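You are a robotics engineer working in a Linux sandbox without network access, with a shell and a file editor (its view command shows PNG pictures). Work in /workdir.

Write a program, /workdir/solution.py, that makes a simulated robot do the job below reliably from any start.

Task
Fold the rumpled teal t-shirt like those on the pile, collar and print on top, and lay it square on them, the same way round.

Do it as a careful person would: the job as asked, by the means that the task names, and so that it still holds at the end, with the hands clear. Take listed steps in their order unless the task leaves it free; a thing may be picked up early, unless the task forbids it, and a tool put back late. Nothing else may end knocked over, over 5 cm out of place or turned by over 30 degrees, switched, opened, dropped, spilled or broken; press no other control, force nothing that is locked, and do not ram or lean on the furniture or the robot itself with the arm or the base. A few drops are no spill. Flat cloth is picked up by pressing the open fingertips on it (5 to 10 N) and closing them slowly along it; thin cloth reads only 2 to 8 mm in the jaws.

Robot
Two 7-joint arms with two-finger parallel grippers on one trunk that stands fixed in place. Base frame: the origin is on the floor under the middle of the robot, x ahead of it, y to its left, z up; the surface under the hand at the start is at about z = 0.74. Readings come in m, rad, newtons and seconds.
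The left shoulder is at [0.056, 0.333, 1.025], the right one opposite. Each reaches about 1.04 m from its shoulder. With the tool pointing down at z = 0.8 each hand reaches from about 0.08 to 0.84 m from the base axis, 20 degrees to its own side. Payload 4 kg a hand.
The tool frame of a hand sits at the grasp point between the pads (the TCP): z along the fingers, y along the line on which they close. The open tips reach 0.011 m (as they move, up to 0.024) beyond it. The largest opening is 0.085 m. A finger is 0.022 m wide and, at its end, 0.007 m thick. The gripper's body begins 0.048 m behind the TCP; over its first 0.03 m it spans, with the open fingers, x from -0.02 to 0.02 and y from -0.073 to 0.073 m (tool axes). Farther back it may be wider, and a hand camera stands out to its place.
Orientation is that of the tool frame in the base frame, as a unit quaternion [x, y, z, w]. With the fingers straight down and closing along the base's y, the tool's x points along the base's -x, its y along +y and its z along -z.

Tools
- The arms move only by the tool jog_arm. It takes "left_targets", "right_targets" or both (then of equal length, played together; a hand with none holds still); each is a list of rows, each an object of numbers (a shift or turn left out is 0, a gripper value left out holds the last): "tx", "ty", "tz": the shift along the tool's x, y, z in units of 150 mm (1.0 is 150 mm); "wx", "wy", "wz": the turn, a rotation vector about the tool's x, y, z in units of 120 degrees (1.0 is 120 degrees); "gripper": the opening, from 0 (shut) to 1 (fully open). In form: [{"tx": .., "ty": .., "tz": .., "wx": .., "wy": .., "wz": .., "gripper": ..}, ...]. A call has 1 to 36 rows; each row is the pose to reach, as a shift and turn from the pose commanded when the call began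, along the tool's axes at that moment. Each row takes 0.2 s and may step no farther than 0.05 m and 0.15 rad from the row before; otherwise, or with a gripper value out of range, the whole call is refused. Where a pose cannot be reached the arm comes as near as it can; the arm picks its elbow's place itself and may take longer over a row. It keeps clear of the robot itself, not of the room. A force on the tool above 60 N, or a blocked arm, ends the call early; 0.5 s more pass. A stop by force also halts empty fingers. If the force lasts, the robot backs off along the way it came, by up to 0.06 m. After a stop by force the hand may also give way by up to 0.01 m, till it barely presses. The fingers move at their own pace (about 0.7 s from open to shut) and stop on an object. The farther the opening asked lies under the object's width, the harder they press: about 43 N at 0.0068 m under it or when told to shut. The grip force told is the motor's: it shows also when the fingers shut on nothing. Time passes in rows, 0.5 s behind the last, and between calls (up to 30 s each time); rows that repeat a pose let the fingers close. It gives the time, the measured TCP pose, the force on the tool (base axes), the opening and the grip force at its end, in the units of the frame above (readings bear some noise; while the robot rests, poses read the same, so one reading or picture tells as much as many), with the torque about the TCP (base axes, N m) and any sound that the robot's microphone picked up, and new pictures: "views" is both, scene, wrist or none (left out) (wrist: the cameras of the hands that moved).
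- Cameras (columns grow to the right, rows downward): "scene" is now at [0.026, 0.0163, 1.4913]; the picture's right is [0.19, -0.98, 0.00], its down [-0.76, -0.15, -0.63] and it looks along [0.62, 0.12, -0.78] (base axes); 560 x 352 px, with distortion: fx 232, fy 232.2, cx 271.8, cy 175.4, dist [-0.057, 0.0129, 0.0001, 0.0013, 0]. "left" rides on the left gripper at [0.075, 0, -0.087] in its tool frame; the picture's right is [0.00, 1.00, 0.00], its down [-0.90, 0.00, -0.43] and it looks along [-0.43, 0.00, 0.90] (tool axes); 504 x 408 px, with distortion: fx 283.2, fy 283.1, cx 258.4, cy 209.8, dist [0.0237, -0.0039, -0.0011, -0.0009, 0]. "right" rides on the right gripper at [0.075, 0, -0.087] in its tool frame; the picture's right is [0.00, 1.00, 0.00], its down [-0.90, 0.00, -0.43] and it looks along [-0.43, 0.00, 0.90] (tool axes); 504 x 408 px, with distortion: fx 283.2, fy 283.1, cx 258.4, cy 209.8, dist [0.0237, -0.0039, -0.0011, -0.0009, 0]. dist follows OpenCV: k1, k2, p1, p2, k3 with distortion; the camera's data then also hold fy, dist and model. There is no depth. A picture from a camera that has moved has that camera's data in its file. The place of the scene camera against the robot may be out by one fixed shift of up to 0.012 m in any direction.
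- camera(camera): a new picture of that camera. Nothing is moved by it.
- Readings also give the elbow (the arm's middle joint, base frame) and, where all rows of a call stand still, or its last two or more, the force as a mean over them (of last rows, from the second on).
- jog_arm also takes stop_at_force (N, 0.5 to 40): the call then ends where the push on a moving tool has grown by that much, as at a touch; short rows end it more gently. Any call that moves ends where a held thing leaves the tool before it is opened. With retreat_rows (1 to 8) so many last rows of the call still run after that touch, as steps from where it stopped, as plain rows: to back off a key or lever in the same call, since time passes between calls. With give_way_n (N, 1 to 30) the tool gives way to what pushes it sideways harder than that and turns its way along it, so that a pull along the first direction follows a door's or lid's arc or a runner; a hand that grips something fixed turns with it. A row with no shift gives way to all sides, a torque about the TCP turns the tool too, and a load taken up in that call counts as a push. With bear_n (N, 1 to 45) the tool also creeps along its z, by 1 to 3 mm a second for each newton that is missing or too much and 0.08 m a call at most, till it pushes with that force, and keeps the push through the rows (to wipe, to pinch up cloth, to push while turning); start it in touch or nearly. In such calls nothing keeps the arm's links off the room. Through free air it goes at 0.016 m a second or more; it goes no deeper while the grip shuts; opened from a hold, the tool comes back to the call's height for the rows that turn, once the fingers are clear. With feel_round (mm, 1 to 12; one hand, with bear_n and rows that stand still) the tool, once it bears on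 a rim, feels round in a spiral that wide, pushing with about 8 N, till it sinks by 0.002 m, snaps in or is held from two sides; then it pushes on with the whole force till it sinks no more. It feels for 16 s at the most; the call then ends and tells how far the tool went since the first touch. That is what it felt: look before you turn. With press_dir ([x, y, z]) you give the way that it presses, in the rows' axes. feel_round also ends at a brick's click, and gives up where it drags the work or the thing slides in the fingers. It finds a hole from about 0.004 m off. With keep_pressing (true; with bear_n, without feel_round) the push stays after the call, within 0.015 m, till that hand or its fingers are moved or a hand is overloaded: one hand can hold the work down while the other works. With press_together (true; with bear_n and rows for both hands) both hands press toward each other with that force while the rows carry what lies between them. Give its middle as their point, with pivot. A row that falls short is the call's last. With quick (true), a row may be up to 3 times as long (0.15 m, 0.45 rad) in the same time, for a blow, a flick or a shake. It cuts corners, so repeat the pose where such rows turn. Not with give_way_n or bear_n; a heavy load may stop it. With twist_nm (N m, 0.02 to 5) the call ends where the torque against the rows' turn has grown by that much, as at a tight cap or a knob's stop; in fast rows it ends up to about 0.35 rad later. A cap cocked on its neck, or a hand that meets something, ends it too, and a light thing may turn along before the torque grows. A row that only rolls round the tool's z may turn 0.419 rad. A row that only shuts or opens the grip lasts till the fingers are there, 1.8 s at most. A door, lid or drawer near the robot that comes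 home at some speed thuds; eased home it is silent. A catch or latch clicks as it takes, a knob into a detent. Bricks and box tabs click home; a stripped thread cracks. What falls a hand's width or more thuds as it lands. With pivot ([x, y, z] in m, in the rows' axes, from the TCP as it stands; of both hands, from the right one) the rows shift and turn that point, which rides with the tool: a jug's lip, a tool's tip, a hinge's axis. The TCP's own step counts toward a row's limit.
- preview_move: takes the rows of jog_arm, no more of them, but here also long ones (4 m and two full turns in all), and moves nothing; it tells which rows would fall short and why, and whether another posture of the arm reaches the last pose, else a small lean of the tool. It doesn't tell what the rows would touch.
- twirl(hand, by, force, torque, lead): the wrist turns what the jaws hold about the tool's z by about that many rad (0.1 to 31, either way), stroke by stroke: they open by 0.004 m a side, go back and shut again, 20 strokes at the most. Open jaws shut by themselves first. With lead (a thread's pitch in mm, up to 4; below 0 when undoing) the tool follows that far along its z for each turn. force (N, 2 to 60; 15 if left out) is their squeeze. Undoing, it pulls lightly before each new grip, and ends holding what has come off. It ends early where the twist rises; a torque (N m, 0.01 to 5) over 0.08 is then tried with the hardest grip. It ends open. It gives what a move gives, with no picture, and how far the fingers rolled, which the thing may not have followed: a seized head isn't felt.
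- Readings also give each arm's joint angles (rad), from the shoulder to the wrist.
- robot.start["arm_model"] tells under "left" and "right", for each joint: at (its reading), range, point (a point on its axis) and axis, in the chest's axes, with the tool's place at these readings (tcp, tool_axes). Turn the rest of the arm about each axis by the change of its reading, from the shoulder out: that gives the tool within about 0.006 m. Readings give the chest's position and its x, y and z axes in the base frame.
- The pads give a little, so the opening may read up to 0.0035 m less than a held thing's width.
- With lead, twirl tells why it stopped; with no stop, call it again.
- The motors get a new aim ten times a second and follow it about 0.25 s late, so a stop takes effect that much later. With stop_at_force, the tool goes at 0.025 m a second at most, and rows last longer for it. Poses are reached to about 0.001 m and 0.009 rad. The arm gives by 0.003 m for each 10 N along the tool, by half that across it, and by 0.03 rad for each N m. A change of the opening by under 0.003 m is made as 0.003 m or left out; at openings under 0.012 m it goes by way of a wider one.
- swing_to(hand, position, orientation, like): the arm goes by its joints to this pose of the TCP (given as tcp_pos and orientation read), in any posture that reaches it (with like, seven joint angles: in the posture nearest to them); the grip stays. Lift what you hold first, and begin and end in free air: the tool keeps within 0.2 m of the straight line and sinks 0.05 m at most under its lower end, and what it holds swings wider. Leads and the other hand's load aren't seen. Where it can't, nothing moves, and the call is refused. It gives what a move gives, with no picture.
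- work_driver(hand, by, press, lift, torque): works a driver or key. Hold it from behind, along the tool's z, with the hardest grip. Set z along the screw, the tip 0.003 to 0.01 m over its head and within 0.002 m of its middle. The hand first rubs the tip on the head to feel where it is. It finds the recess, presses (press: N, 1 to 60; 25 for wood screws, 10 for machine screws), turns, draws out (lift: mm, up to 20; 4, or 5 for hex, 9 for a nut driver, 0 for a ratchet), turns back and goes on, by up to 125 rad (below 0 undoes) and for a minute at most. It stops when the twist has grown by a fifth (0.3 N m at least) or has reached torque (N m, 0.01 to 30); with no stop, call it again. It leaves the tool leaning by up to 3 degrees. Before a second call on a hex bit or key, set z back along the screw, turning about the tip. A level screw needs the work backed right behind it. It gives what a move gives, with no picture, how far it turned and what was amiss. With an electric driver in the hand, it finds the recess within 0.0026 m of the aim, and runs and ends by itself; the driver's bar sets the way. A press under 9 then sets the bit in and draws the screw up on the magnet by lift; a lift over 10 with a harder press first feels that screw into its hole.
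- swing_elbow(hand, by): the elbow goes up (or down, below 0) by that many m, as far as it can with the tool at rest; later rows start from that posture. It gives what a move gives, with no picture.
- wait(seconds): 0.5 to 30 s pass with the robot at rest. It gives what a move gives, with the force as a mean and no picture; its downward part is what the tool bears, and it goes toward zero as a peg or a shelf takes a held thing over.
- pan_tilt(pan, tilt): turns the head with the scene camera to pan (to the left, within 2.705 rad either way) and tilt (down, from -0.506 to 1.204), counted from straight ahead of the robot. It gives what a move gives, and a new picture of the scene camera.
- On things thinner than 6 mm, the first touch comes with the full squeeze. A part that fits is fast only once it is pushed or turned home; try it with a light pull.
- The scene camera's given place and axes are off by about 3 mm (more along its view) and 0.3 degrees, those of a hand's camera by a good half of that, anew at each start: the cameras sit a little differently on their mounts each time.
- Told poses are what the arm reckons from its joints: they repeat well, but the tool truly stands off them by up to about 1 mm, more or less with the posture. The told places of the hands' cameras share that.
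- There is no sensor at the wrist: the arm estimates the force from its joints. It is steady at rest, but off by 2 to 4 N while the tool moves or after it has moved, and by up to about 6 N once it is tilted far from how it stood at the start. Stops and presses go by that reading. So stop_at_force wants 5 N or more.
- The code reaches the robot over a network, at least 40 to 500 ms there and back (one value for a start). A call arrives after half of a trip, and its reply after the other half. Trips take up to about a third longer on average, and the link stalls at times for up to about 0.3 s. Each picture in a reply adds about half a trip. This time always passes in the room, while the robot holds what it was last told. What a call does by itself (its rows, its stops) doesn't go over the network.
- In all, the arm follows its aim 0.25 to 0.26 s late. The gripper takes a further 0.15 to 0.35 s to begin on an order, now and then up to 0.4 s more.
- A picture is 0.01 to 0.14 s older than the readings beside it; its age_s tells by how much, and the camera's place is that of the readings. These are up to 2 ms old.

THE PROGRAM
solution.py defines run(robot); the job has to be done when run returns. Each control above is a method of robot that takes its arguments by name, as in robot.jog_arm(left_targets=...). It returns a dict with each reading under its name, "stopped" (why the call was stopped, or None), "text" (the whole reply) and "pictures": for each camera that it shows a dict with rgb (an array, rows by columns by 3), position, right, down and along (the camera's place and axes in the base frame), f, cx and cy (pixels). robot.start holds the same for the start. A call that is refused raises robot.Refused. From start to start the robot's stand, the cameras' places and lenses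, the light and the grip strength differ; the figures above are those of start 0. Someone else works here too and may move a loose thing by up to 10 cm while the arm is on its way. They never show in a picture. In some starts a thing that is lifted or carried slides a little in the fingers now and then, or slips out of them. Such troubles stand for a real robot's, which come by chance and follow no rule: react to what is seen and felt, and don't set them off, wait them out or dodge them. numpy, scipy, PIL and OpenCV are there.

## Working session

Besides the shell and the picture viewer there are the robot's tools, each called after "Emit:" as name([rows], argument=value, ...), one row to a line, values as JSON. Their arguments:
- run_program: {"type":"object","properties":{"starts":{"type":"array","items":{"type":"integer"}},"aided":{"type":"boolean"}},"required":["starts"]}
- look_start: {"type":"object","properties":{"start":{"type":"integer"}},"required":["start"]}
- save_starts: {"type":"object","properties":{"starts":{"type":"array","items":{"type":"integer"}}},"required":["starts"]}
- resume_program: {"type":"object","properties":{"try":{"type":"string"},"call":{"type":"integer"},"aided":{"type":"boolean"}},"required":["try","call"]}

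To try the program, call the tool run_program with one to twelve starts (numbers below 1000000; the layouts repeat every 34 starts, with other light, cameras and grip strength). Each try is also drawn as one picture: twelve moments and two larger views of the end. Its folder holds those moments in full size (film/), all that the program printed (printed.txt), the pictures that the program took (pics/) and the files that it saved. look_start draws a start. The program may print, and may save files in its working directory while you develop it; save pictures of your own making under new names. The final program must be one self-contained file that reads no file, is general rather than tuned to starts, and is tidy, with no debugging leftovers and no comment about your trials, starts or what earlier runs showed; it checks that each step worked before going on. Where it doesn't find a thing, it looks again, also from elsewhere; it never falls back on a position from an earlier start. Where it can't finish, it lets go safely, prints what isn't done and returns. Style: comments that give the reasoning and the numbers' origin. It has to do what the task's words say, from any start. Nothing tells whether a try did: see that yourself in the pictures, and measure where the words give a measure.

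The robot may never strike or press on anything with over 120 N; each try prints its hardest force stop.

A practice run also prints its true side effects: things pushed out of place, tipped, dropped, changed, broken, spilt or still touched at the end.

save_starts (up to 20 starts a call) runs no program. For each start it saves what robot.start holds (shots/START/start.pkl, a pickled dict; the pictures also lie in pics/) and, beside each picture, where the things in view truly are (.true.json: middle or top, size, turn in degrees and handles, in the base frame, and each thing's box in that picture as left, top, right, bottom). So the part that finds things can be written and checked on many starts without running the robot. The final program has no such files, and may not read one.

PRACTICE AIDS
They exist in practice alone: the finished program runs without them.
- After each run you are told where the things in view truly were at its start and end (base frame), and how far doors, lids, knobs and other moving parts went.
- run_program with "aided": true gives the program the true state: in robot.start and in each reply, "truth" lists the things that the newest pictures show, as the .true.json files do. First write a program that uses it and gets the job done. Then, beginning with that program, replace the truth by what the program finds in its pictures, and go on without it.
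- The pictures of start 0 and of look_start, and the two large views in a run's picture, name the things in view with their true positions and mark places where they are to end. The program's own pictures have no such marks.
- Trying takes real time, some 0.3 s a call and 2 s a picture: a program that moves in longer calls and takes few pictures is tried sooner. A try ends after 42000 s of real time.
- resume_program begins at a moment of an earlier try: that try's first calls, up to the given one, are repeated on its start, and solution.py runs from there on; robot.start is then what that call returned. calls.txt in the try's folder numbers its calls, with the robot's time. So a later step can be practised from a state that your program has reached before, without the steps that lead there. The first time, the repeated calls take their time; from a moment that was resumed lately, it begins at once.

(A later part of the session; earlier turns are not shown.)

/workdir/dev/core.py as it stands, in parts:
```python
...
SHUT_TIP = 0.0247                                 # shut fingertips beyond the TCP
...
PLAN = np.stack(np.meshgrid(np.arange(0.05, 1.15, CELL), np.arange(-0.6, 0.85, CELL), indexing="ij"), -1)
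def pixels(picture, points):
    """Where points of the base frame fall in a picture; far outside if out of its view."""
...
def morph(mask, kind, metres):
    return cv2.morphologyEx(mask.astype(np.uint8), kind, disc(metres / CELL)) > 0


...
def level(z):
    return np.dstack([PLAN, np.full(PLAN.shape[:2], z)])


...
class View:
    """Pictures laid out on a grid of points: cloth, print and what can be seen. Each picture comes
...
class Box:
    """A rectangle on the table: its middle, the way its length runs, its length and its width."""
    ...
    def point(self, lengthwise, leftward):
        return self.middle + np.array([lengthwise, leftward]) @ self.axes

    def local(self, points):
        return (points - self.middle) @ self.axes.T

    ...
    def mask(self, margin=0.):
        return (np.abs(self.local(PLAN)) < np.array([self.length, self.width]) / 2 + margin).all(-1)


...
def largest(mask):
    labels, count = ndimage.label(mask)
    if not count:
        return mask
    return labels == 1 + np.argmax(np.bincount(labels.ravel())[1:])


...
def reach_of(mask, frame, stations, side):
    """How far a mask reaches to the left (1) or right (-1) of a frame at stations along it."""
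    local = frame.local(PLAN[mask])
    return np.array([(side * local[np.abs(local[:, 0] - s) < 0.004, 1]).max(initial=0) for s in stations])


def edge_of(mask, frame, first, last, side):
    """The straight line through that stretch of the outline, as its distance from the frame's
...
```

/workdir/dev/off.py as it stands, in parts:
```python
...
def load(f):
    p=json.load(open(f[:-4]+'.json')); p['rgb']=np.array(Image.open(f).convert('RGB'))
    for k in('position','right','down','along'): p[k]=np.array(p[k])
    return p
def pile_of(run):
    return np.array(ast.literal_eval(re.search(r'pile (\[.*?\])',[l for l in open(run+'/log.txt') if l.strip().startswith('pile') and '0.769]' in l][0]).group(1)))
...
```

```bash
cd /workdir/dev; cat v1.py v3.py off.py a1.py sh.py; for s in 14 15 19 20 21 22 25; do echo "--- $s"; cat ../runs/011_start$s/printed.txt; done
```

```text
from off import *
import sys
ims=[]; run0=sys.argv[1]
def fin(im,t,pts=()):
    px=lambda q:(int(240-q[1]*1000),int(240-q[0]*1000))
    cv2.rectangle(im,px((0.186,0.143)),px((-0.186,-0.143)),(255,255,0),1)
    for q in pts: cv2.circle(im,px(q),4,(255,0,0),-1)
    cv2.putText(im,t,(3,18),0,0.6,(255,0,0),2); return im
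S=sys.argv[2].split(',')
run=f'/workdir/runs/{run0}_start{S[0]}'; c=pile_of(run)
ims.append(fin(rect(load(sorted(glob.glob(run+'/pics/*_left.png'))[3]),c,0.775),'pile'))
for s in S:
    run=f'/workdir/runs/{run0}_start{s}'; c=pile_of(run); t=truths(run)[-1]
    ims.append(fin(rect(load(sorted(glob.glob(run+'/pics/*_left.png'))[-1]),c,0.797),f'{s} top {t[3]}',[*(t[5]-c),t[2]-c]))
ims+=[ims[0]*0]*(-len(ims)%4)
Image.fromarray(np.vstack([np.hstack(ims[i:i+4]) for i in range(0,len(ims),4)])).save('t.png')
from off import *
import sys
ims=[]
for s in sys.argv[2].split(','):
    run=f'/workdir/runs/{sys.argv[1]}_start{s}'; c=pile_of(run)
    p=load(sorted(glob.glob(run+'/pics/*_scene.png'))[-1]); u,v=pixels(p,np.array([c[0],c[1],0.79]))
    im=Image.fromarray((255*(p['rgb']/255.)**0.55).astype(np.uint8)).crop((u-85,v-70,u+75,v+80)).resize((480,450),Image.BICUBIC); im=np.array(im)
    cv2.putText(im,f'{s} top {truths(run)[-1][3]}',(3,18),0,0.6,(255,0,0),2); ims.append(im)
ims+=[ims[0]*0]*(-len(ims)%4)
Image.fromarray(np.vstack([np.hstack(ims[i:i+4]) for i in range(0,len(ims),4)])).save('t.png')
import json,glob,numpy as np,re,ast
from PIL import Image
exec(open('/workdir/dev/core.py').read())
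def load(f):
    p=json.load(open(f[:-4]+'.json')); p['rgb']=np.array(Image.open(f).convert('RGB'))
    for k in('position','right','down','along'): p[k]=np.array(p[k])
    return p
def pile_of(run):
    return np.array(ast.literal_eval(re.search(r'pile (\[.*?\])',[l for l in open(run+'/log.txt') if l.strip().startswith('pile') and '0.769]' in l][0]).group(1)))
def truths(run):
    out=[]
    for l in open(run+'/log.txt'):
        if l.startswith('['): head=l
        m=re.match(r'\s+truth (\[\[.*?\]\]) neck (\[.*?\]) top (\S+) open (\S+) box (.*)',l)
        if m: out.append((head,np.array(ast.literal_eval(m[1])),np.array(ast.literal_eval(m[2])),float(m[3]),float(m[4]),np.array(ast.literal_eval(m[5]))))
    return out
def rect(p,c,z,half=0.24,res=0.001):
    g=np.arange(half,-half,-res); P=np.stack([*np.meshgrid(c[0]+g,c[1]+g,indexing='ij'),np.full((len(g),)*2,z)],-1)
    im=lay_out(p,p['rgb'],P); return (255*(im/255.)**0.6).astype(np.uint8)
from off import *
import sys
def tips(head): return [np.array(ast.literal_eval(x)) for x in re.findall(r'[LR](\[.*?\])',head)]
def marks(run):
    out={};n=0
    for l in open(run+'/log.txt'):
        if l.strip().startswith('truth'): n+=1
        if l.startswith('=='): out[l[3:].strip()]=n
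    return out
if __name__=='__main__':
  for s in sys.argv[2].split(','):
    run=f'/workdir/runs/{sys.argv[1]}_start{s}'; T=truths(run); m=marks(run); print('start',s)
    if 'both' in m:
        for t in T[m['both']:m['both']+3]:
            L,R=tips(t[0]); print('   hem span',round(float(np.linalg.norm(L-R)),3),re.findall(r'F(\[.*?\])',t[0]),re.findall(r' o(\S+)',t[0]),'corner offs',[min(np.linalg.norm(c-p) for c in t[1][:2]).round(3).item() for p in(L,R)],'hem',np.linalg.norm(t[1][0]-t[1][1]).round(3),'neck z',t[2][2])
    if 'halved' in m:
        for t in T[m['halved']-5:m['halved']]:
            L,R=tips(t[0]); u=unit(L-R); d=lambda p:float(np.linalg.norm((p-R)-u*((p-R)@u)).round(3))
            print('   halve z',L[2],'span',round(float(np.linalg.norm(L-R)),3),re.findall(r'F(\[.*?\])',t[0]),'neck',d(t[2]),'hem',d(t[1][0]),d(t[1][1]),'top',t[3])
import sys,glob,os
from PIL import Image,ImageDraw
def sheet(run,starts,kinds,cols,scale,crop=None):
    P=[]
    for s in starts:
        f=[a for a in sorted(glob.glob(f'/workdir/runs/{run}_start{s}/n*.png')) if a.split('_')[-1][:-4] in kinds]
        P+=[(s,a) for a in f]+[(s,None)]*(-len(f)%cols)
    ims=[]
    for s,p in P:
        if p:
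            i=Image.open(p).convert('RGB'); lab=i.crop((0,0,300,22))
            if crop: i=i.crop(crop); i.paste(lab.crop((0,0,min(i.width,240),22)),(0,0))
            ImageDraw.Draw(i).text((3,i.height-14),f'start {s}',fill=(255,0,0)); ims.append(i)
        else: ims.append(None)
    w,h=next(i for i in ims if i).size
    S=Image.new('RGB',(w*cols,h*(len(ims)//cols)))
    for k,i in enumerate(ims):
        if i: S.paste(i,(w*(k%cols),h*(k//cols)))
    S.resize((int(S.width*scale),int(S.height*scale)),Image.LANCZOS).save('/workdir/dev/t.png')
if __name__=='__main__':
    a=sys.argv; sheet(a[1],a[2].split(','),a[3].split(','),int(a[4]),float(a[5]),(0,20,450,390))
--- 14
{}
table [ 0.739  0.195 -0.36 ] pile [0.777 0.402 0.472 0.01  0.361 0.282 0.167]
  flat? [0.061, 0.208, 0.035, 0.039, -0.024, 0.0, -150.764]
  grip [8.3] [7]
chest 45 493
  grip [7.0] [8]
hem 61 1432
  span 0.509
  apart 0.237
  grip [6.7] [7]
  span 0.579
  apart 0.356
  grip [6.7] [8]
both 116 4377
  span 0.391
spread 137 5466
  flat? [0.452, 0.17, 0.002, 0.001, 0.011, 0.427, -0.579]
  flat? [0.45, 0.163, 0.002, 0.001, 0.015, 0.432, -0.242]
  grip [7.7, 8.3] [8, 10]
halved 166 6126
  half? [0.142, 0.007, 79.202, 0.309, 0.321, 0.334, 0.333, 0.231, 0.237]
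  half? [0.143, 0.008, 79.413, 0.315, 0.325, 0.34, 0.337, 0.225, 0.24]
  grip [8.0, 9.0] [9, 8]
  held [7.0, 8.0]
  high [0.006, 0.008]
  turn [0.006, 0.008]
  end [0.006, 0.006]
stacked 205 7067
over far,left [-0.017  0.034] near,right [ 0.012 -0.004] print [-0.038  0.019]
--- 15
{'end': 0.045}
table [ 0.74   0.295 -0.263] pile [0.774 0.5   0.57  0.018 0.358 0.283 0.163]
  flat? [0.302, 0.95, 0.024, 0.021, -0.023, 0.0, -148.402]
  grip [8.0] [9]
chest 47 567
  grip [4.0] [8]
hem 65 1591
  span 0.575
  apart 0.409
  grip [3.2] [9]
both 94 3357
  span 0.446
spread 117 4195
  flat? [0.418, -0.111, 0.001, 0.002, -0.019, 0.475, 180.001]
  flat? [0.418, -0.133, 0.002, 0.001, -0.018, 0.475, 179.045]
  grip [5.1, 6.8] [8, 8]
halved 150 5365
  half? [0.165, 0.002, 99.189, 0.32, 0.346, 0.352, 0.334, 0.246, 0.211]
  half? [0.167, 0.002, 98.749, 0.328, 0.357, 0.355, 0.328, 0.238, 0.218]
  grip [5.5, 6.8] [9, 9]
  held [5.1, 6.5]
  high [0.006, 0.007]
  turn [0.005, 0.006]
  end [0.006, 0.004]
stacked 196 6673
over far,left [-0.012  0.023] near,right [ 0.027 -0.004] print [-0.023  0.026]
--- 19
{'line': 0.025}
table [ 0.74   0.208 -0.368] pile [0.772 0.405 0.47  0.018 0.359 0.283 0.165]
  flat? [0.306, 0.955, 0.026, 0.02, -0.011, 0.0, -173.444]
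  grip [7.3] [9]
chest 45 533
  grip [8.4] [10]
hem 61 1530
  span 0.494
  apart 0.246
  grip [5.3] [10]
  span 0.576
  apart 0.41
  grip [2.4] [8]
both 110 4332
  span 0.43
spread 130 5341
  flat? [0.466, 0.061, 0.001, 0.002, 0.007, 0.434, 3.036]
  flat? [0.468, 0.066, 0.001, 0.002, 0.011, 0.437, 2.867]
  grip [3.8, 7.7] [10, 8]
halved 157 6383
  half? [0.15, 0.004, 78.301, 0.321, 0.342, 0.328, 0.328, 0.238, 0.248]
  half? [0.15, 0.004, 77.905, 0.325, 0.344, 0.331, 0.331, 0.241, 0.246]
  grip [8.0, 8.0] [8, 8]
  held [8.0, 7.7]
  high [0.005, 0.011]
  turn [0.004, 0.012]
  end [0.004, 0.006]
stacked 195 7231
over far,left [-0.011  0.034] near,right [ 0.004 -0.004] print [-0.025  0.012]
--- 20
{'line': -0.02}
table [ 0.74   0.303 -0.368] pile [0.774 0.501 0.47  0.    0.359 0.281 0.164]
  flat? [0.362, 1.104, 0.035, 0.025, -0.045, 0.0, -135.792]
  grip [7.5] [8]
chest 43 609
  grip [4.7] [8]
hem 60 1620
  span 0.495
  apart 0.235
  grip [3.6] [8]
  span 0.552
  apart 0.387
  grip [5.7] [9]
both 117 4971
  span 0.421
spread 138 5911
  flat? [0.445, 0.016, 0.003, 0.003, 0.017, 0.437, 6.159]
  flat? [0.452, 0.027, 0.003, 0.002, 0.022, 0.376, 5.426]
  grip [3.6, 3.9] [8, 7]
halved 168 6506
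  half? [0.157, 0.004, 80.39, 0.332, 0.363, 0.344, 0.325, 0.221, 0.25]
  half? [0.158, 0.004, 80.218, 0.329, 0.361, 0.344, 0.325, 0.22, 0.245]
  grip [6.8, 6.5] [9, 8]
  held [6.5, 6.5]
  high [0.007, 0.005]
  turn [0.007, 0.006]
  end [0.007, 0.005]
stacked 209 7444
over far,left [-0.013  0.007] near,right [ 0.027 -0.003] print [-0.026  0.003]
--- 21
{'inset': 0.05}
table [ 0.739  0.24  -0.315] pile [0.771 0.452 0.518 0.011 0.36  0.283 0.164]
  flat? [0.279, 0.87, 0.027, 0.02, -0.047, 0.0, 126.84]
  grip [7.5] [10]
chest 43 565
  grip [3.9] [9]
hem 62 1552
  span 0.546
  apart 0.381
  grip [5.1] [7]
both 88 3142
  span 0.407
spread 109 3928
  flat? [0.454, 0.072, 0.001, 0.001, -0.013, 0.451, 0.878]
  flat? [0.452, 0.072, 0.001, 0.001, -0.012, 0.442, 1.129]
  grip [5.1, 5.1] [8, 9]
halved 137 4614
  half? [0.143, 0.006, 81.039, 0.338, 0.337, 0.335, 0.326, 0.243, 0.249]
  half? [0.146, 0.004, 81.015, 0.343, 0.344, 0.34, 0.331, 0.244, 0.249]
  grip [4.5, 6.9] [7, 8]
  held [4.5, 6.3]
  high [0.005, 0.008]
  turn [0.005, 0.008]
  end [0.004, 0.005]
stacked 176 6317
over far,left [-0.014  0.022] near,right [ 0.026 -0.005] print [-0.052  0.009]
--- 22
{'lean': 0.9, 'end': 0.015}
table [ 0.74   0.195 -0.365] pile [0.776 0.403 0.469 0.019 0.359 0.281 0.166]
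  flat? [0.432, 1.239, 0.015, 0.02, 0.014, 0.0, -47.172]
  grip [7.1] [9]
chest 43 640
  grip [3.6] [9]
hem 60 1583
  span 0.503
  apart 0.348
  grip [2.7] [8]
both 86 3240
  span 0.409
spread 105 3916
  flat? [0.405, -0.135, 0.002, 0.004, -0.004, 0.45, 2.273]
  flat? [0.4, -0.138, 0.001, 0.004, -0.001, 0.455, 3.18]
  grip [3.6, 7.1] [7, 7]
halved 134 4638
  half? [0.165, 0.002, 80.09, 0.315, 0.345, 0.333, 0.306, 0.23, 0.218]
  half? [0.167, 0.001, 79.695, 0.32, 0.346, 0.33, 0.303, 0.228, 0.223]
  grip [8.0, 8.0] [8, 8]
  held [7.1, 7.1]
  high [0.005, 0.005]
  turn [0.003, 0.004]
  end [0.004, 0.005]
stacked 174 6300
over far,left [-0.01  0.01] near,right [0.022 0.01 ] print [-0.013 -0.014]
--- 25
{'pace2': 0.04, 'line': 0.015}
table [ 0.739  0.24  -0.31 ] pile [0.773 0.454 0.52  0.    0.359 0.281 0.162]
  flat? [0.467, 1.315, 0.015, 0.021, 0.015, 0.0, -53.473]
  grip [6.8] [8]
chest 44 591
  grip [4.6] [8]
hem 61 1416
  span 0.534
  apart 0.35
  grip [2.7] [7]
both 88 3105
  span 0.408
spread 111 3977
  flat? [0.448, -0.01, 0.001, 0.002, 0.008, 0.456, 2.337]
  flat? [0.448, -0.017, 0.001, 0.001, 0.01, 0.422, 1.293]
  grip [8.0, 5.3] [8, 9]
halved 141 4726
  half? [0.151, 0.003, 79.763, 0.324, 0.342, 0.335, 0.335, 0.228, 0.247]
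  half? [0.153, 0.003, 79.759, 0.329, 0.346, 0.339, 0.339, 0.221, 0.252]
  grip [7.6, 7.2] [8, 8]
  held [7.6, 6.8]
  high [0.006, 0.007]
  turn [0.004, 0.007]
  end [0.006, 0.005]
stacked 178 6254
over far,left [-0.013  0.019] near,right [ 0.027 -0.003] print [-0.036  0.011]
```

```bash
cd /workdir/dev; python v1.py 011 14,15,19,20,21,22,25; ls ../runs/011_start20 ../runs/011_start20/film; cat ../runs/011_start20/calls.txt | cut -c1-200 | tail -32
```

```text
../runs/011_start20:
calls.txt
film
film.png
log.txt
n00_pile.png
n01_flat.png
n02_chest.png
n03_chest.png
n04_corner.png
n05_corner.png
n06_toward.png
n07_corner.png
n08_toward.png
n09_toward.png
n10_corner.png
n11_toward.png
n12_toward.png
n13_corner.png
n14_hang.png
n15_flat.png
n16_flat.png
n17_half.png
n18_half.png
n19_ends.png
n20_side.png
n21_end.png
pics
printed.txt
solution.py

../runs/011_start20/film:
00_0s.png
01_19s.png
02_37s.png
03_60s.png
04_79s.png
05_98s.png
06_125s.png
07_139s.png
08_157s.png
09_173s.png
10_202s.png
11_212s.png
30 102.9 s jog_arm
31 107.0 s jog_arm
32 110.9 s jog_arm
33 113.8 s jog_arm
34 116.8 s jog_arm
35 121.0 s jog_arm
36 124.6 s jog_arm
37 125.4 s jog_arm
38 128.2 s jog_arm
39 133.7 s jog_arm
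40 138.1 s jog_arm
41 139.0 s jog_arm
42 142.3 s jog_arm
43 145.6 s jog_arm
44 147.2 s jog_arm
45 150.2 s jog_arm
46 156.9 s jog_arm
47 162.1 s jog_arm
48 168.4 s jog_arm
49 169.2 s jog_arm
50 172.9 s jog_arm
51 175.8 s jog_arm
52 177.5 s jog_arm
53 181.1 s jog_arm
54 184.8 s jog_arm
55 192.9 s jog_arm
56 194.8 s wait
57 198.2 s jog_arm
58 201.7 s jog_arm
59 205.6 s jog_arm
60 208.8 s jog_arm
61 211.4 s jog_arm
```

View /workdir/dev/t.png

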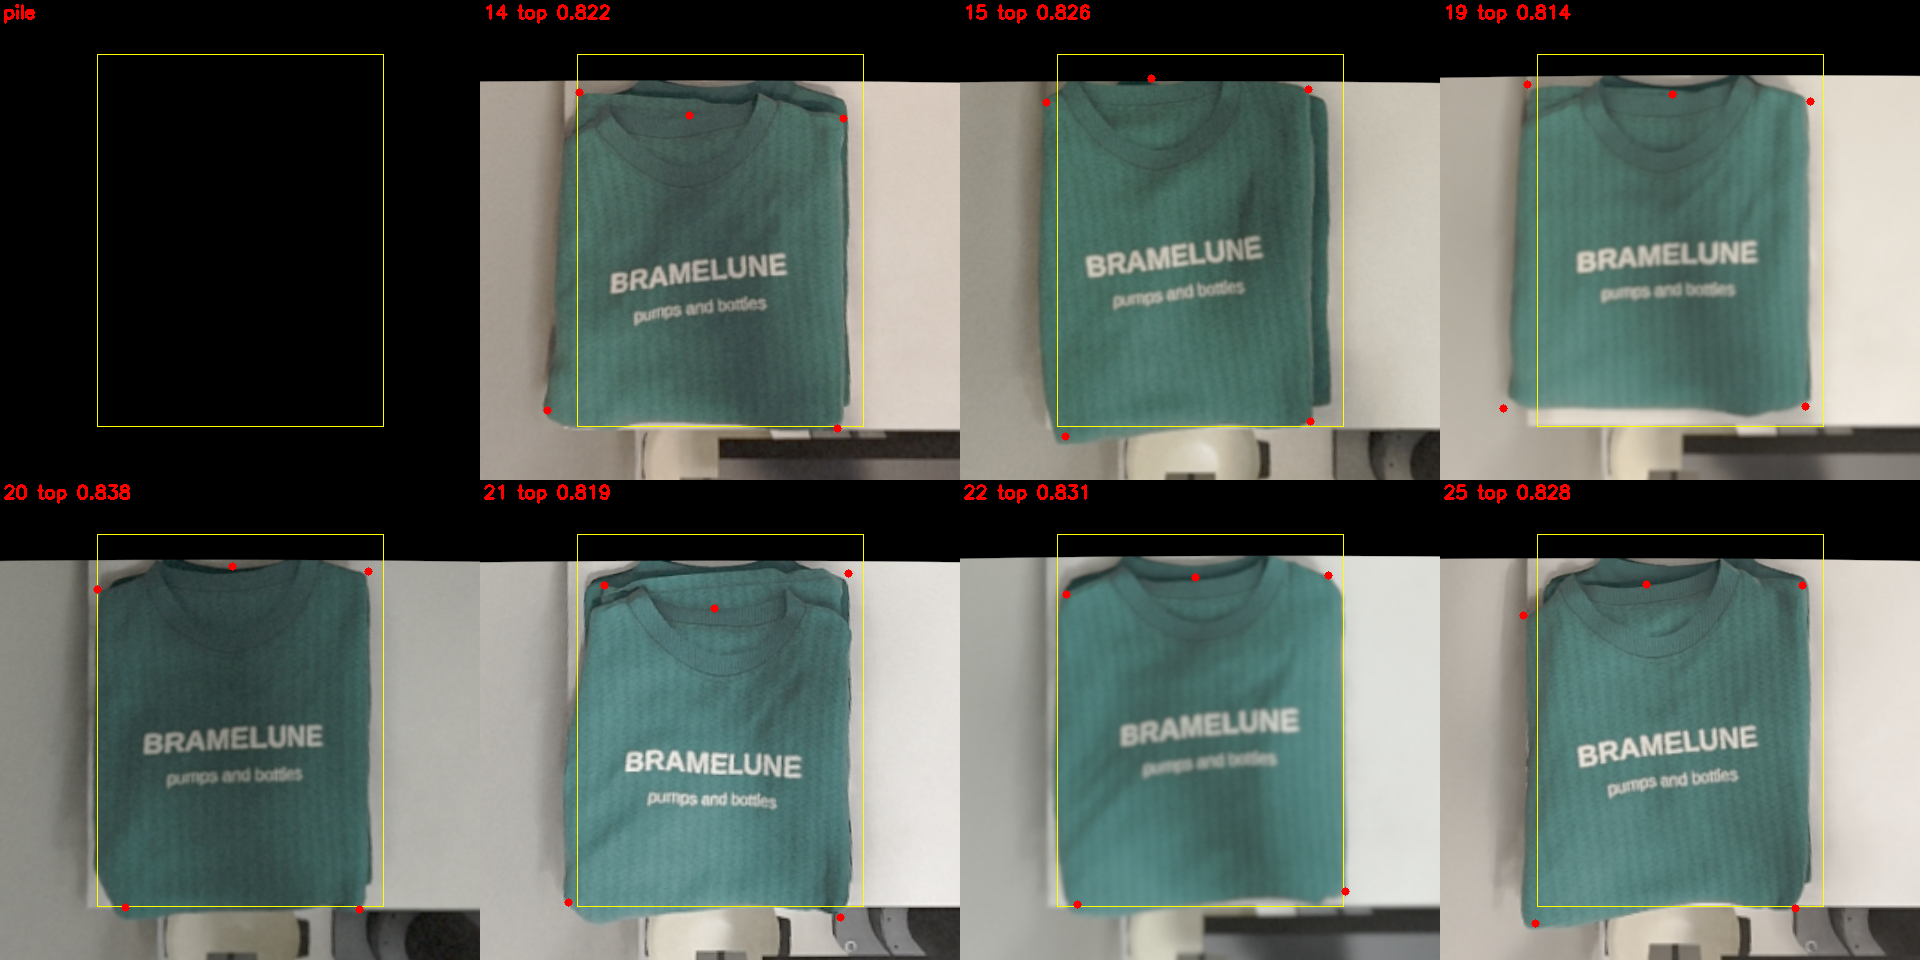

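View /workdir/runs/011_start20/film.png

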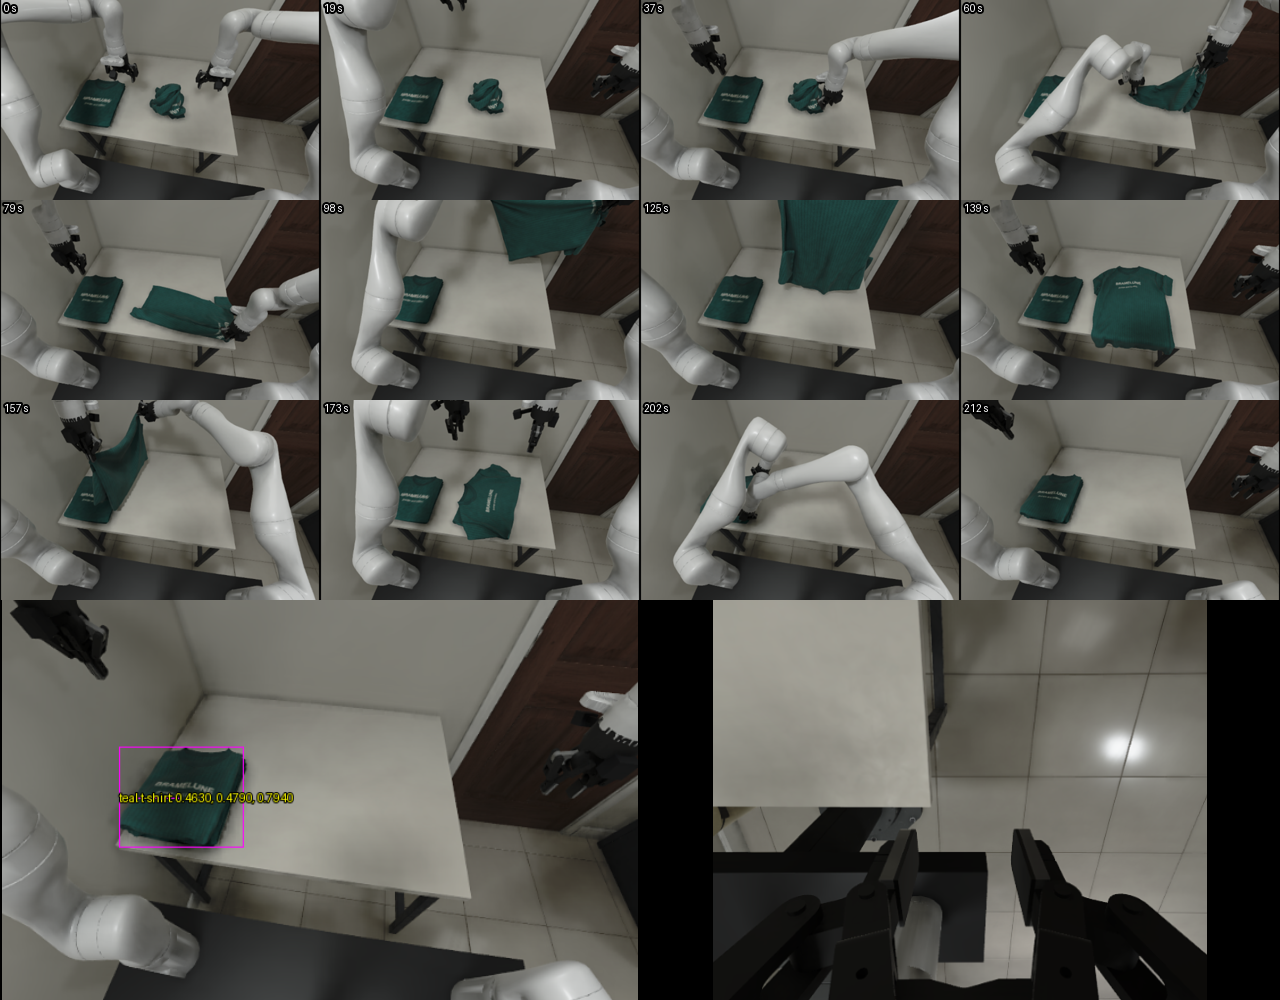

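```bash
cd /workdir/dev; cat > v4.py <<'EOF'
from off import *
import sys
# spread (hand cameras) and halved (hand cameras) at 1.4 mm/px
ims=[]
for s in sys.argv[2].split(','):
    run=f'/workdir/runs/{sys.argv[1]}_start{s}'
    for kind in ('flat','half'):
        f=sorted(glob.glob(run+f'/n*_{kind}.png'))
        im=np.array(Image.open(f[-1]).convert('RGB'))[40:390,110:460].copy()
        im=cv2.resize((255*(im/255.)**0.8).astype(np.uint8),(480,480),interpolation=cv2.INTER_CUBIC)
        cv2.putText(im,f'{s} {kind}',(3,18),0,0.6,(255,0,0),2); ims.append(im)
ims+=[ims[0]*0]*(-len(ims)%4)
Image.fromarray(np.vstack([np.hstack(ims[i:i+4]) for i in range(0,len(ims),4)])).save('t.png')
EOF
python v4.py 011 14,15,21,22,25,19
```

```text
(no output)
```

View /workdir/dev/t.png

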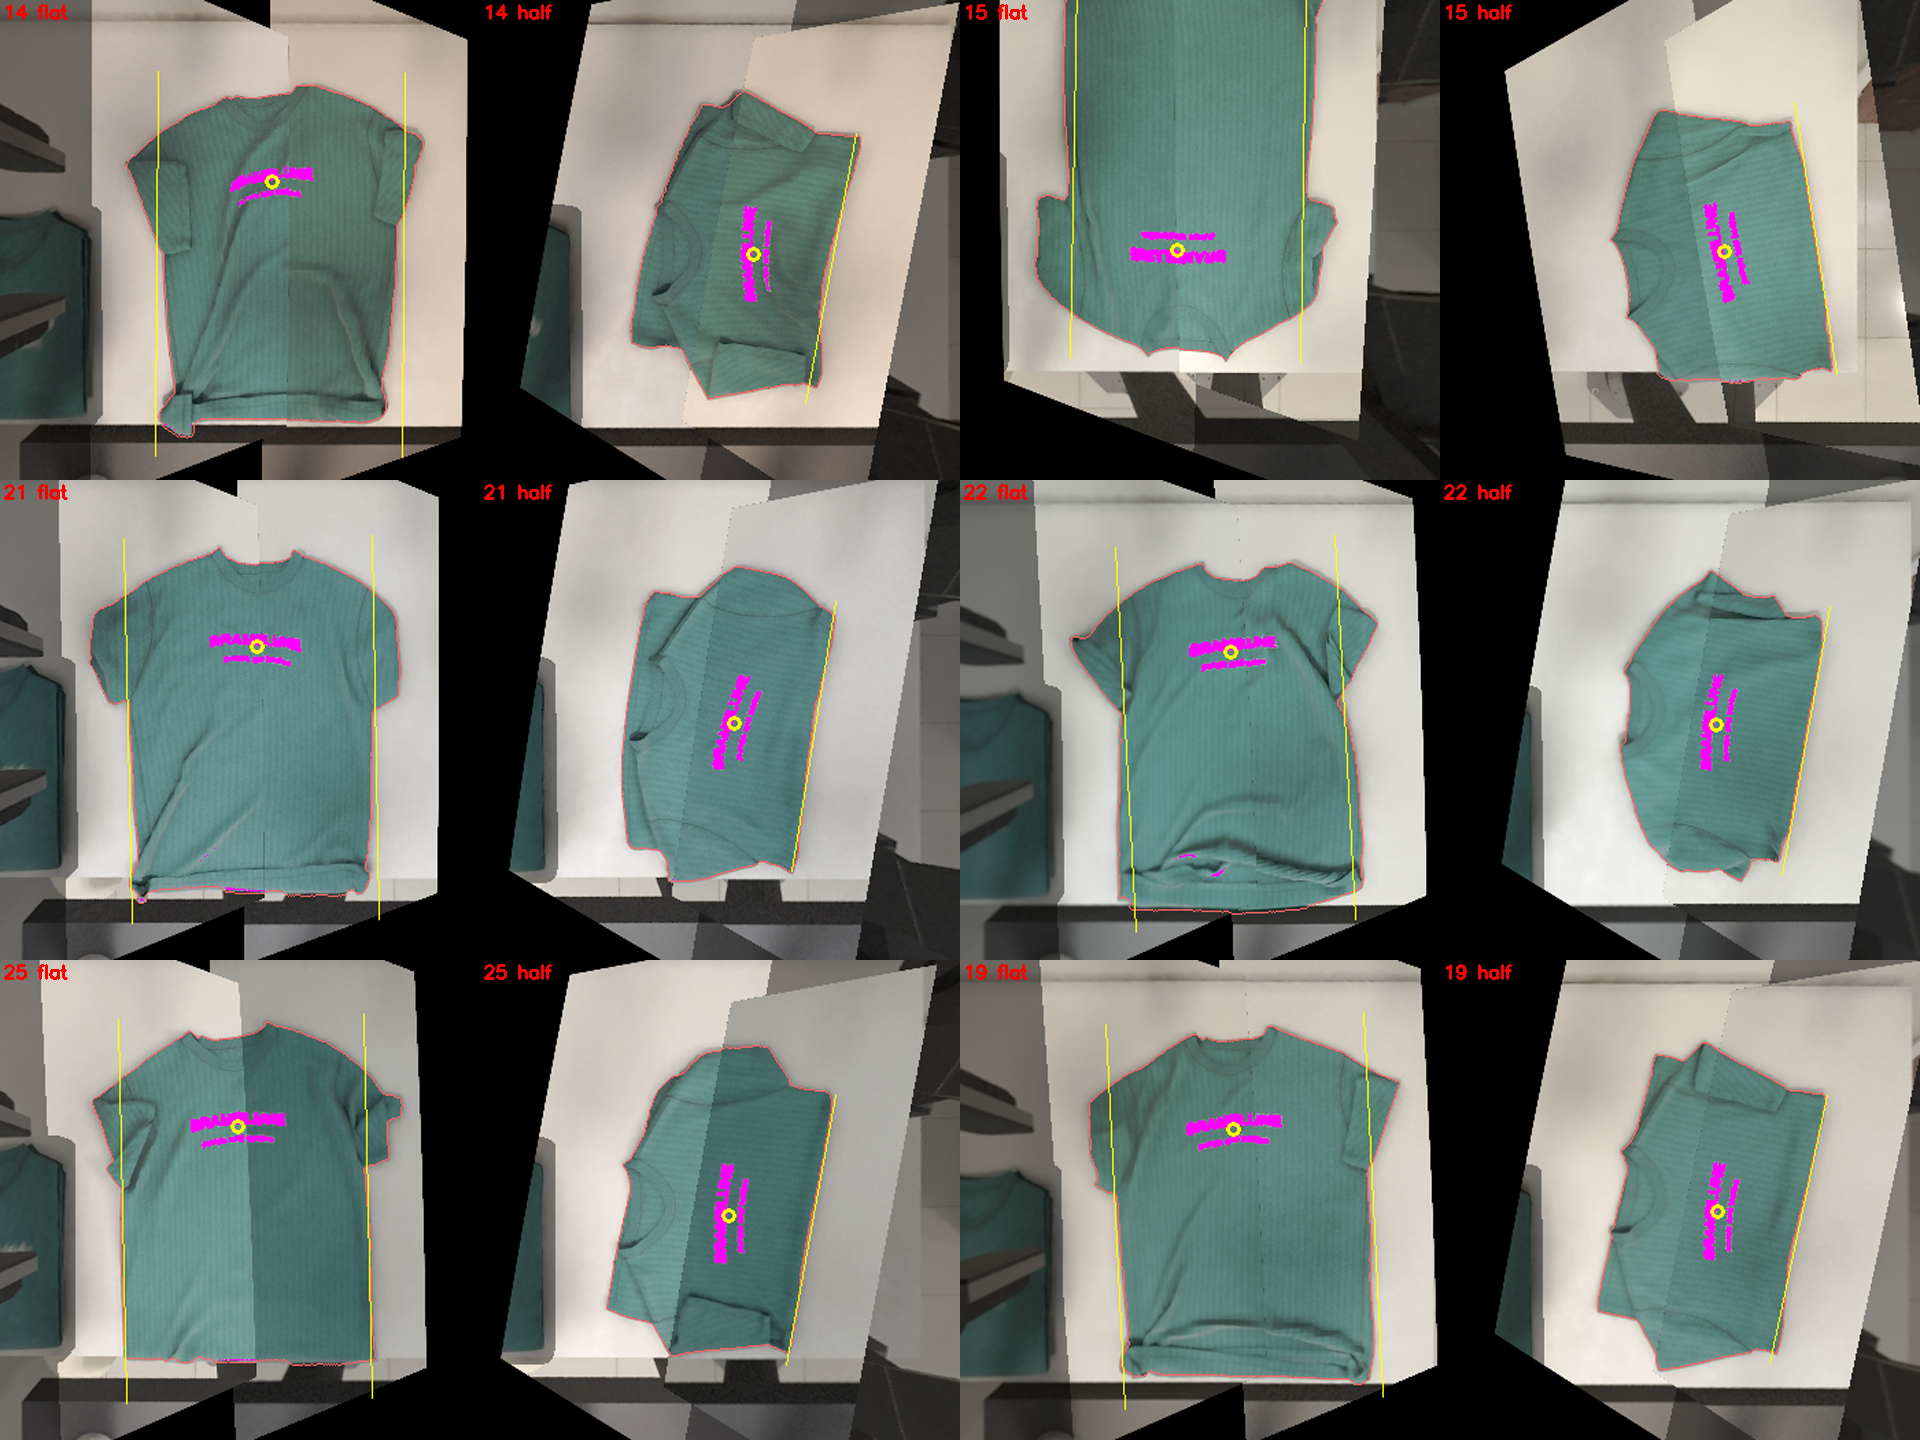

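```bash
cd /workdir/dev; python v3.py 011 14,15,19,20,21,22,25; tail -12 ../runs/011_start22/log.txt | cut -c1-260; cat ../shots/22/pics/000_scene.true.json | head -c 1800
```

```text
      q [0.96, 1.12, 0.8, 1.61, 0.14, 0.99, -0.49] [1.31, 0.89, 0.25, 1.87, -2.34, 0.69, 1.02]
      truth [[0.486, 0.455, 0.787], [0.477, 0.342, 0.794], [0.438, 0.502, 0.8], [0.385, 0.439, 0.78]] neck [0.545, 0.471, 0.781] top 0.832 open 0.29 box [[0.225, 0.595, 0.798], [0.223, 0.329, 0.802], [0.543, 0.334, 0.8], [0.529, 0.599, 0.801]]
[170.3|6291] L[0.515, 0.29, 0.907] F[-1, 1, 0] o30.0 R[0.243, 0.283, 0.909] F[-1, 0, 0] o30.0 
      q [0.97, 0.9, 0.71, 1.47, 0.29, 1.31, -0.52] [1.23, 0.57, 0.21, 2.0, -2.05, 0.57, 0.82]
      truth [[0.486, 0.455, 0.786], [0.477, 0.344, 0.797], [0.438, 0.503, 0.8], [0.385, 0.439, 0.78]] neck [0.545, 0.471, 0.781] top 0.831 open 0.28 box [[0.219, 0.589, 0.821], [0.232, 0.321, 0.803], [0.547, 0.338, 0.792], [0.529, 0.6, 0.8]]
[173.5|6300] L[0.516, 0.289, 1.085] F[0, 1, 0] o30.0 R[0.399, -0.072, 0.985] F[-2, 2, 1] o30.0 
      q [0.45, 0.37, 0.57, 1.24, -0.19, 1.59, 0.07] [0.42, 0.35, 0.55, 2.09, -1.15, 1.29, 0.81]
      truth [[0.486, 0.455, 0.786], [0.477, 0.344, 0.797], [0.438, 0.503, 0.8], [0.385, 0.439, 0.78]] neck [0.545, 0.471, 0.781] top 0.831 open 0.28 box [[0.219, 0.589, 0.821], [0.232, 0.321, 0.803], [0.547, 0.338, 0.792], [0.529, 0.6, 0.8]]
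== stacked
[176.4|6312] L[0.343, 0.466, 1.197] F[1, 2, 1] o0.0 R[0.419, -0.423, 1.034] F[0, -1, 0] o44.7 
      q [0.29, -0.1, 0.7, 1.37, 0.02, 1.74, 0.41] [0.4, 0.19, 0.8, 1.67, -0.14, 1.35, 0.42]
      truth [[0.486, 0.455, 0.786], [0.477, 0.344, 0.797], [0.438, 0.503, 0.8], [0.385, 0.439, 0.78]] neck [0.545, 0.471, 0.781] top 0.831 open 0.28 box [[0.219, 0.589, 0.821], [0.232, 0.321, 0.803], [0.547, 0.338, 0.792], [0.529, 0.6, 0.8]]
{"time_s": 0.0, "things": [{"name": "teal t-shirt", "centre": [0.463, 0.022, 0.781], "corners": [[0.363, 0.128, 0.753], [0.403, -0.074, 0.793], [0.584, -0.05, 0.742], [0.527, 0.123, 0.747]], "top_z": 0.881, "own_corners": [[0.367, 0.128, 0.742], [0.472, 0.037, 0.741], [0.35, -0.002, 0.743], [0.442, 0.125, 0.741]], "lies_open": 0.13, "neck": [0.579, -0.056, 0.749], "box": [234, 156, 301, 215]}, {"name": "folded teal t-shirt", "centre": [0.403, 0.466, 0.769], "size": [0.286, 0.372, 0.02], "yaw": -89.0, "tilt": 0, "foot_top_z": [0.76, 0.779], "box": [93, 156, 194, 244]}, {"name": "folded teal t-shirt", "centre": [0.409, 0.473, 0.75], "size": [0.286, 0.372, 0.02], "yaw": -91.0, "tilt": 0, "foot_top_z": [0.74, 0.76], "box": [134, 164, 194, 245]}]}
```

View /workdir/dev/t.png

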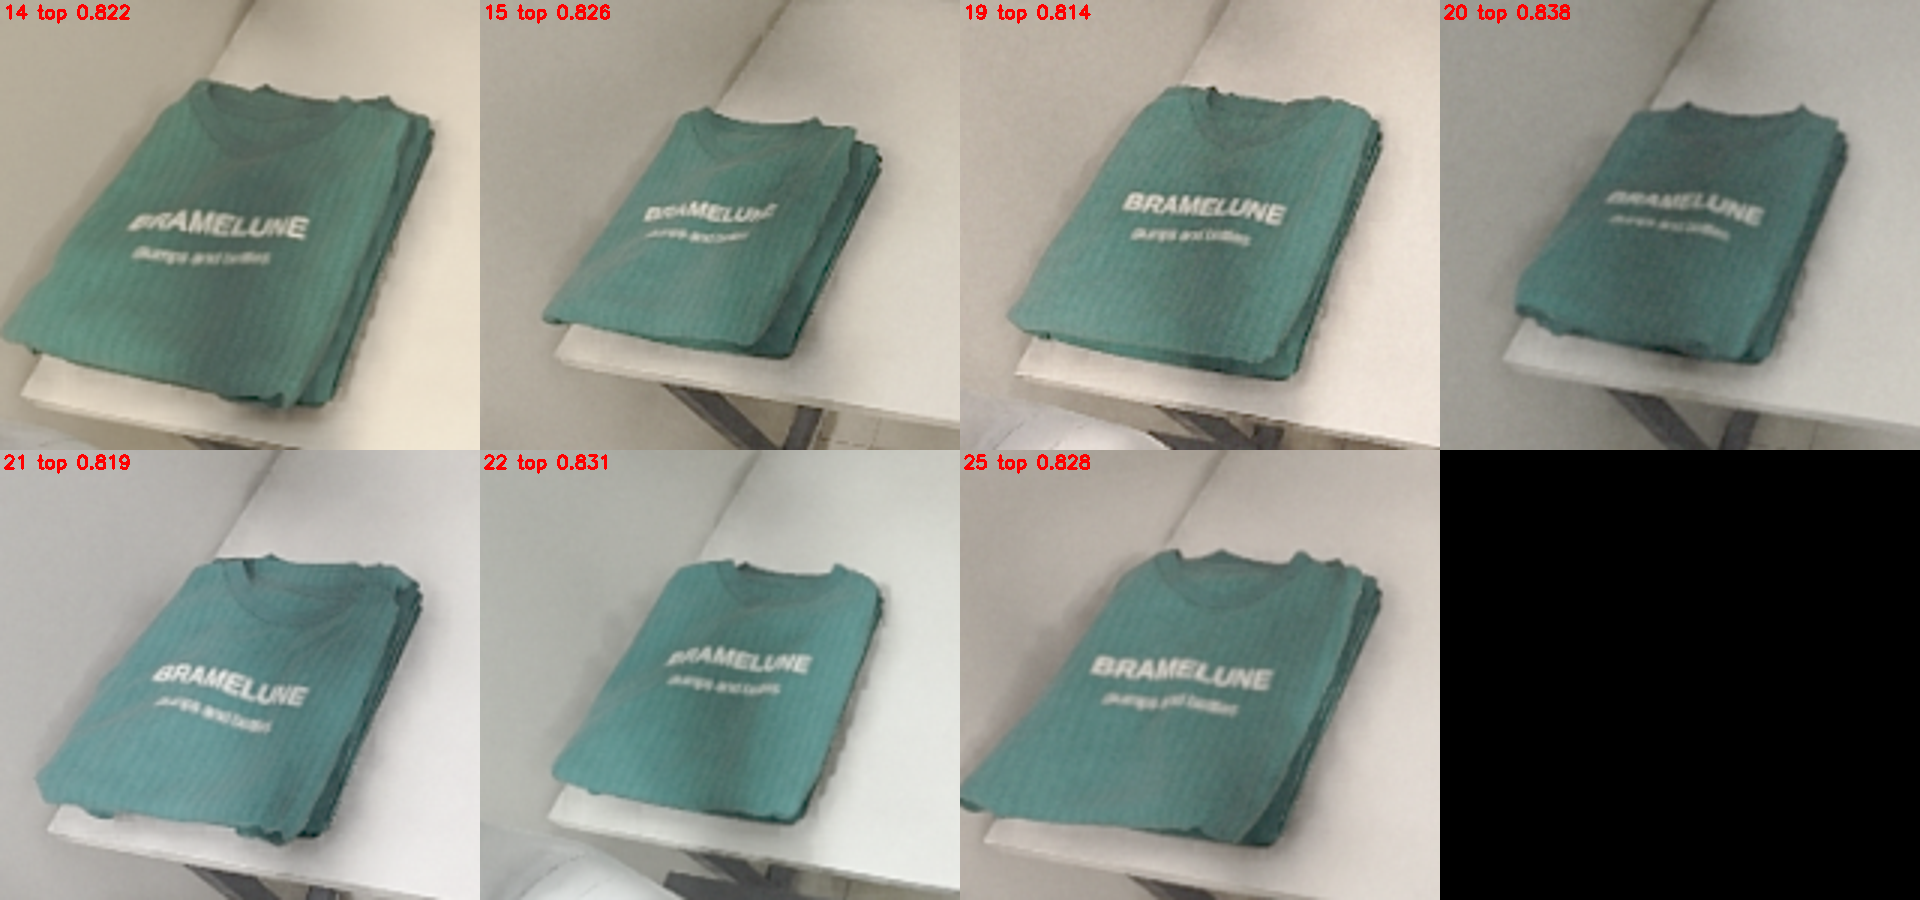

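```bash
cd /workdir/dev; ls ../runs/011_start21/pics | tail -42 | tr '\n' ' '; echo; grep -n "==" ../runs/011_start21/log.txt; ls -d ../runs/*/ | wc -l; for r in ../runs/0{07,08,09,10}_*; do n=$(ls $r/n*_half.png 2>/dev/null | wc -l); echo -n "$(basename $r):$n "; done
```

```text
048_right.json 048_right.png 048_scene.json 048_scene.png 050_left.json 050_left.png 050_right.json 050_right.png 050_scene.json 050_scene.png 051_left.json 051_left.png 051_right.json 051_right.png 051_scene.json 051_scene.png 052_left.json 052_left.png 052_right.json 052_right.png 052_scene.json 052_scene.png 054_left.json 054_left.png 054_right.json 054_right.png 054_scene.json 054_scene.png 055_left.json 055_left.png 055_right.json 055_right.png 055_scene.json 055_scene.png 056_scene.json 056_scene.png 058_left.json 058_left.png 058_right.json 058_right.png 058_scene.json 058_scene.png 
48:== chest
63:== hem
90:== both
109:== spread
136:== halved
175:== stacked
66
007_start0:0 007_start1:0 007_start10:0 007_start11:0 007_start2:0 007_start3:0 007_start4:0 007_start5:0 007_start6:0 007_start7:0 007_start8:0 007_start9:0 008_start0:0 008_start1:0 008_start10:0 008_start11:0 008_start2:0 008_start3:0 008_start4:0 008_start5:0 008_start6:0 008_start7:0 008_start8:0 008_start9:0 009_start0:0 009_start1:0 009_start10:0 009_start11:0 009_start2:0 009_start3:0 009_start4:0 009_start5:0 009_start6:0 009_start7:0 009_start8:0 009_start9:0 010_start0:0 010_start1:0 010_start2:0 010_start3:0 010_start4:0 
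```

```bash
cd /workdir/dev; cat > feat.py <<'EOF'
from off import *
import sys,os
def shot(f):
    p=load(f); hidden=np.zeros(p['rgb'].shape[:2],bool)
    z=p['along']*0.902+p['down']*-0.432; x=p['along']*-0.432+p['down']*-0.902
    tcp=p['position']-x*0.075+z*0.087
    hidden[int(pixels(p,tcp+x*0.013+z*(SHUT_TIP+0.003))[1]):]=1
    return p,hidden
def overlooks(run):
    out=[]
    for f in sorted(glob.glob(run+'/pics/*_right.json')):
        l=f.replace('_right','_left')
        if not os.path.exists(l): continue
        a,b=json.load(open(f)),json.load(open(l))
        if all(1.2<q['position'][2]<1.3 and q['along'][2]<-0.8 for q in(a,b)) and abs(a['position'][2]-b['position'][2])<0.04 and 0.2<np.linalg.norm(np.array(a['position'])-b['position'])<0.36: out.append((l[:-5]+'.png',f[:-5]+'.png'))
    return out
def view_of(run,pair):
    v=View(level(0.745),*[shot(f) for f in pair]); c=pile_of(run)
    v.cloth&=~Box(c,0,0.42,0.34).mask(); m=largest(morph(v.cloth,cv2.MORPH_OPEN,0.005))
    return v,v.cloth&morph(m,cv2.MORPH_DILATE,0.01)
def marks(v,m):
    k=v.print&m; k&=largest(morph(k,cv2.MORPH_DILATE,0.025)); return PLAN[k]
def printshape(P,frame):
    l=frame.local(P); l-=l.mean(0)
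    w,u=np.linalg.eigh(l.T@l); pca=math.atan(u[0,1]/u[1,1])
    st=np.linspace(-0.075,0.075,16); top=np.array([l[np.abs(l[:,1]-s)<0.008,0].max(initial=-1) for s in st])
    c=np.polyfit(st,top,2); return pca,c[1],c[0]
if __name__=='__main__':
  for s in sys.argv[2].split(','):
    run=f'/workdir/runs/{sys.argv[1]}_start{s}'; O=overlooks(run); txt=open(run+'/printed.txt').read()
    ang=math.radians(ast.literal_eval(re.findall(r'flat\? (\[.*?\])',txt)[-1])[-1])
    v,m=view_of(run,O[0]); P=marks(v,m); frame=Box(P.mean(0),ang)
    for _ in range(3):
        (left,one,_),(right,two,_)=(edge_of(m,frame,-0.33,-0.13,side) for side in(1,-1)); frame=Box(frame.point(0,(left-right)/2),(one+two)/2,0,left+right)
    fr=Box(P.mean(0),frame.angle+math.pi/2)
    sh=reach_of(m,fr,(0.19,0.139,-0.139,-0.19),-1)
    print(s,len(O),'flat conv',round(one-two,3),'print',np.round(printshape(P,frame),3),'off',frame.local(P.mean(0))[1].round(3),'shoulders',sh.round(3))
    if len(O)>1:
        h=ast.literal_eval(re.findall(r'half\? (\[.*?\])',txt)[-1]); v,m=view_of(run,O[1]); P=marks(v,m)
        print('       half depth',h[0],'print',np.round(printshape(P,Box(P.mean(0),math.radians(h[2]))),3))
EOF
python feat.py 011 14,15,19,20,21,22,25,24; grep -h "half?" ../runs/011_start24/printed.txt
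```

```text
  half? [0.163, 0.003, 80.814, 0.325, 0.351, 0.339, 0.336, 0.223, 0.245]
  half? [0.163, 0.004, 80.133, 0.321, 0.344, 0.336, 0.332, 0.226, 0.246]Traceback (most recent call last):
  File "/workdir/dev/feat.py", line 32, in <module>
    v,m=view_of(run,O[0]); P=marks(v,m); frame=Box(P.mean(0),ang)
        ~~~~~~~^^^^^^^^^^
  File "/workdir/dev/feat.py", line 19, in view_of
    v.cloth&=~Box(c,0,0.42,0.34).mask(); m=largest(morph(v.cloth,cv2.MORPH_OPEN,0.005))
              ~~~~~~~~~~~~~~~~~~~~~~~^^
  File "<string>", line 323, in mask
  File "<string>", line 316, in local
ValueError: operands could not be broadcast together with shapes (440,580,2) (3,) 
```

```bash
cd /workdir/dev; sed -i 's/c=pile_of(run)$/c=pile_of(run)[:2]/' feat.py; python feat.py 011 14,15,19,20,21,22,25,24
```

```text
14 2 flat conv 0.168 print [-0.164 -0.136 -1.689] off 0.016 shoulders [0.098 0.129 0.156 0.134]
       half depth 0.143 print [-0.174 -0.193 -1.074]
15 2 flat conv -0.132 print [ 0.018  0.003 -0.699] off -0.018 shoulders [0.13  0.161 0.148 0.118]
       half depth 0.167 print [-0.046 -0.055 -0.283]
19 2 flat conv 0.067 print [-0.046 -0.047 -1.345] off 0.011 shoulders [0.108 0.133 0.157 0.136]
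       half depth 0.15 print [-0.098 -0.102 -1.073]
20 2 flat conv 0.03 print [-0.112 -0.092 -0.435] off 0.022 shoulders [0.097 0.135 0.161 0.142]
       half depth 0.158 print [-0.11  -0.106 -0.372]
21 2 flat conv 0.074 print [ 0.087  0.065 -0.852] off -0.012 shoulders [0.129 0.153 0.145 0.116]
       half depth 0.146 print [ 0.153  0.138 -0.663]
22 2 flat conv -0.139 print [-0.053 -0.038 -0.612] off -0.001 shoulders [0.104 0.133 0.146 0.115]
       half depth 0.167 print [-0.034 -0.045 -1.219]
25 2 flat conv -0.015 print [-0.05  -0.025 -1.232] off 0.01 shoulders [0.106 0.142 0.161 0.135]
       half depth 0.153 print [-0.101 -0.098 -0.793]
24 2 flat conv -0.041 print [-0.081 -0.06  -1.061] off 0.01 shoulders [0.104 0.132 0.163 0.138]
       half depth 0.163 print [-0.08  -0.072 -0.913]
```

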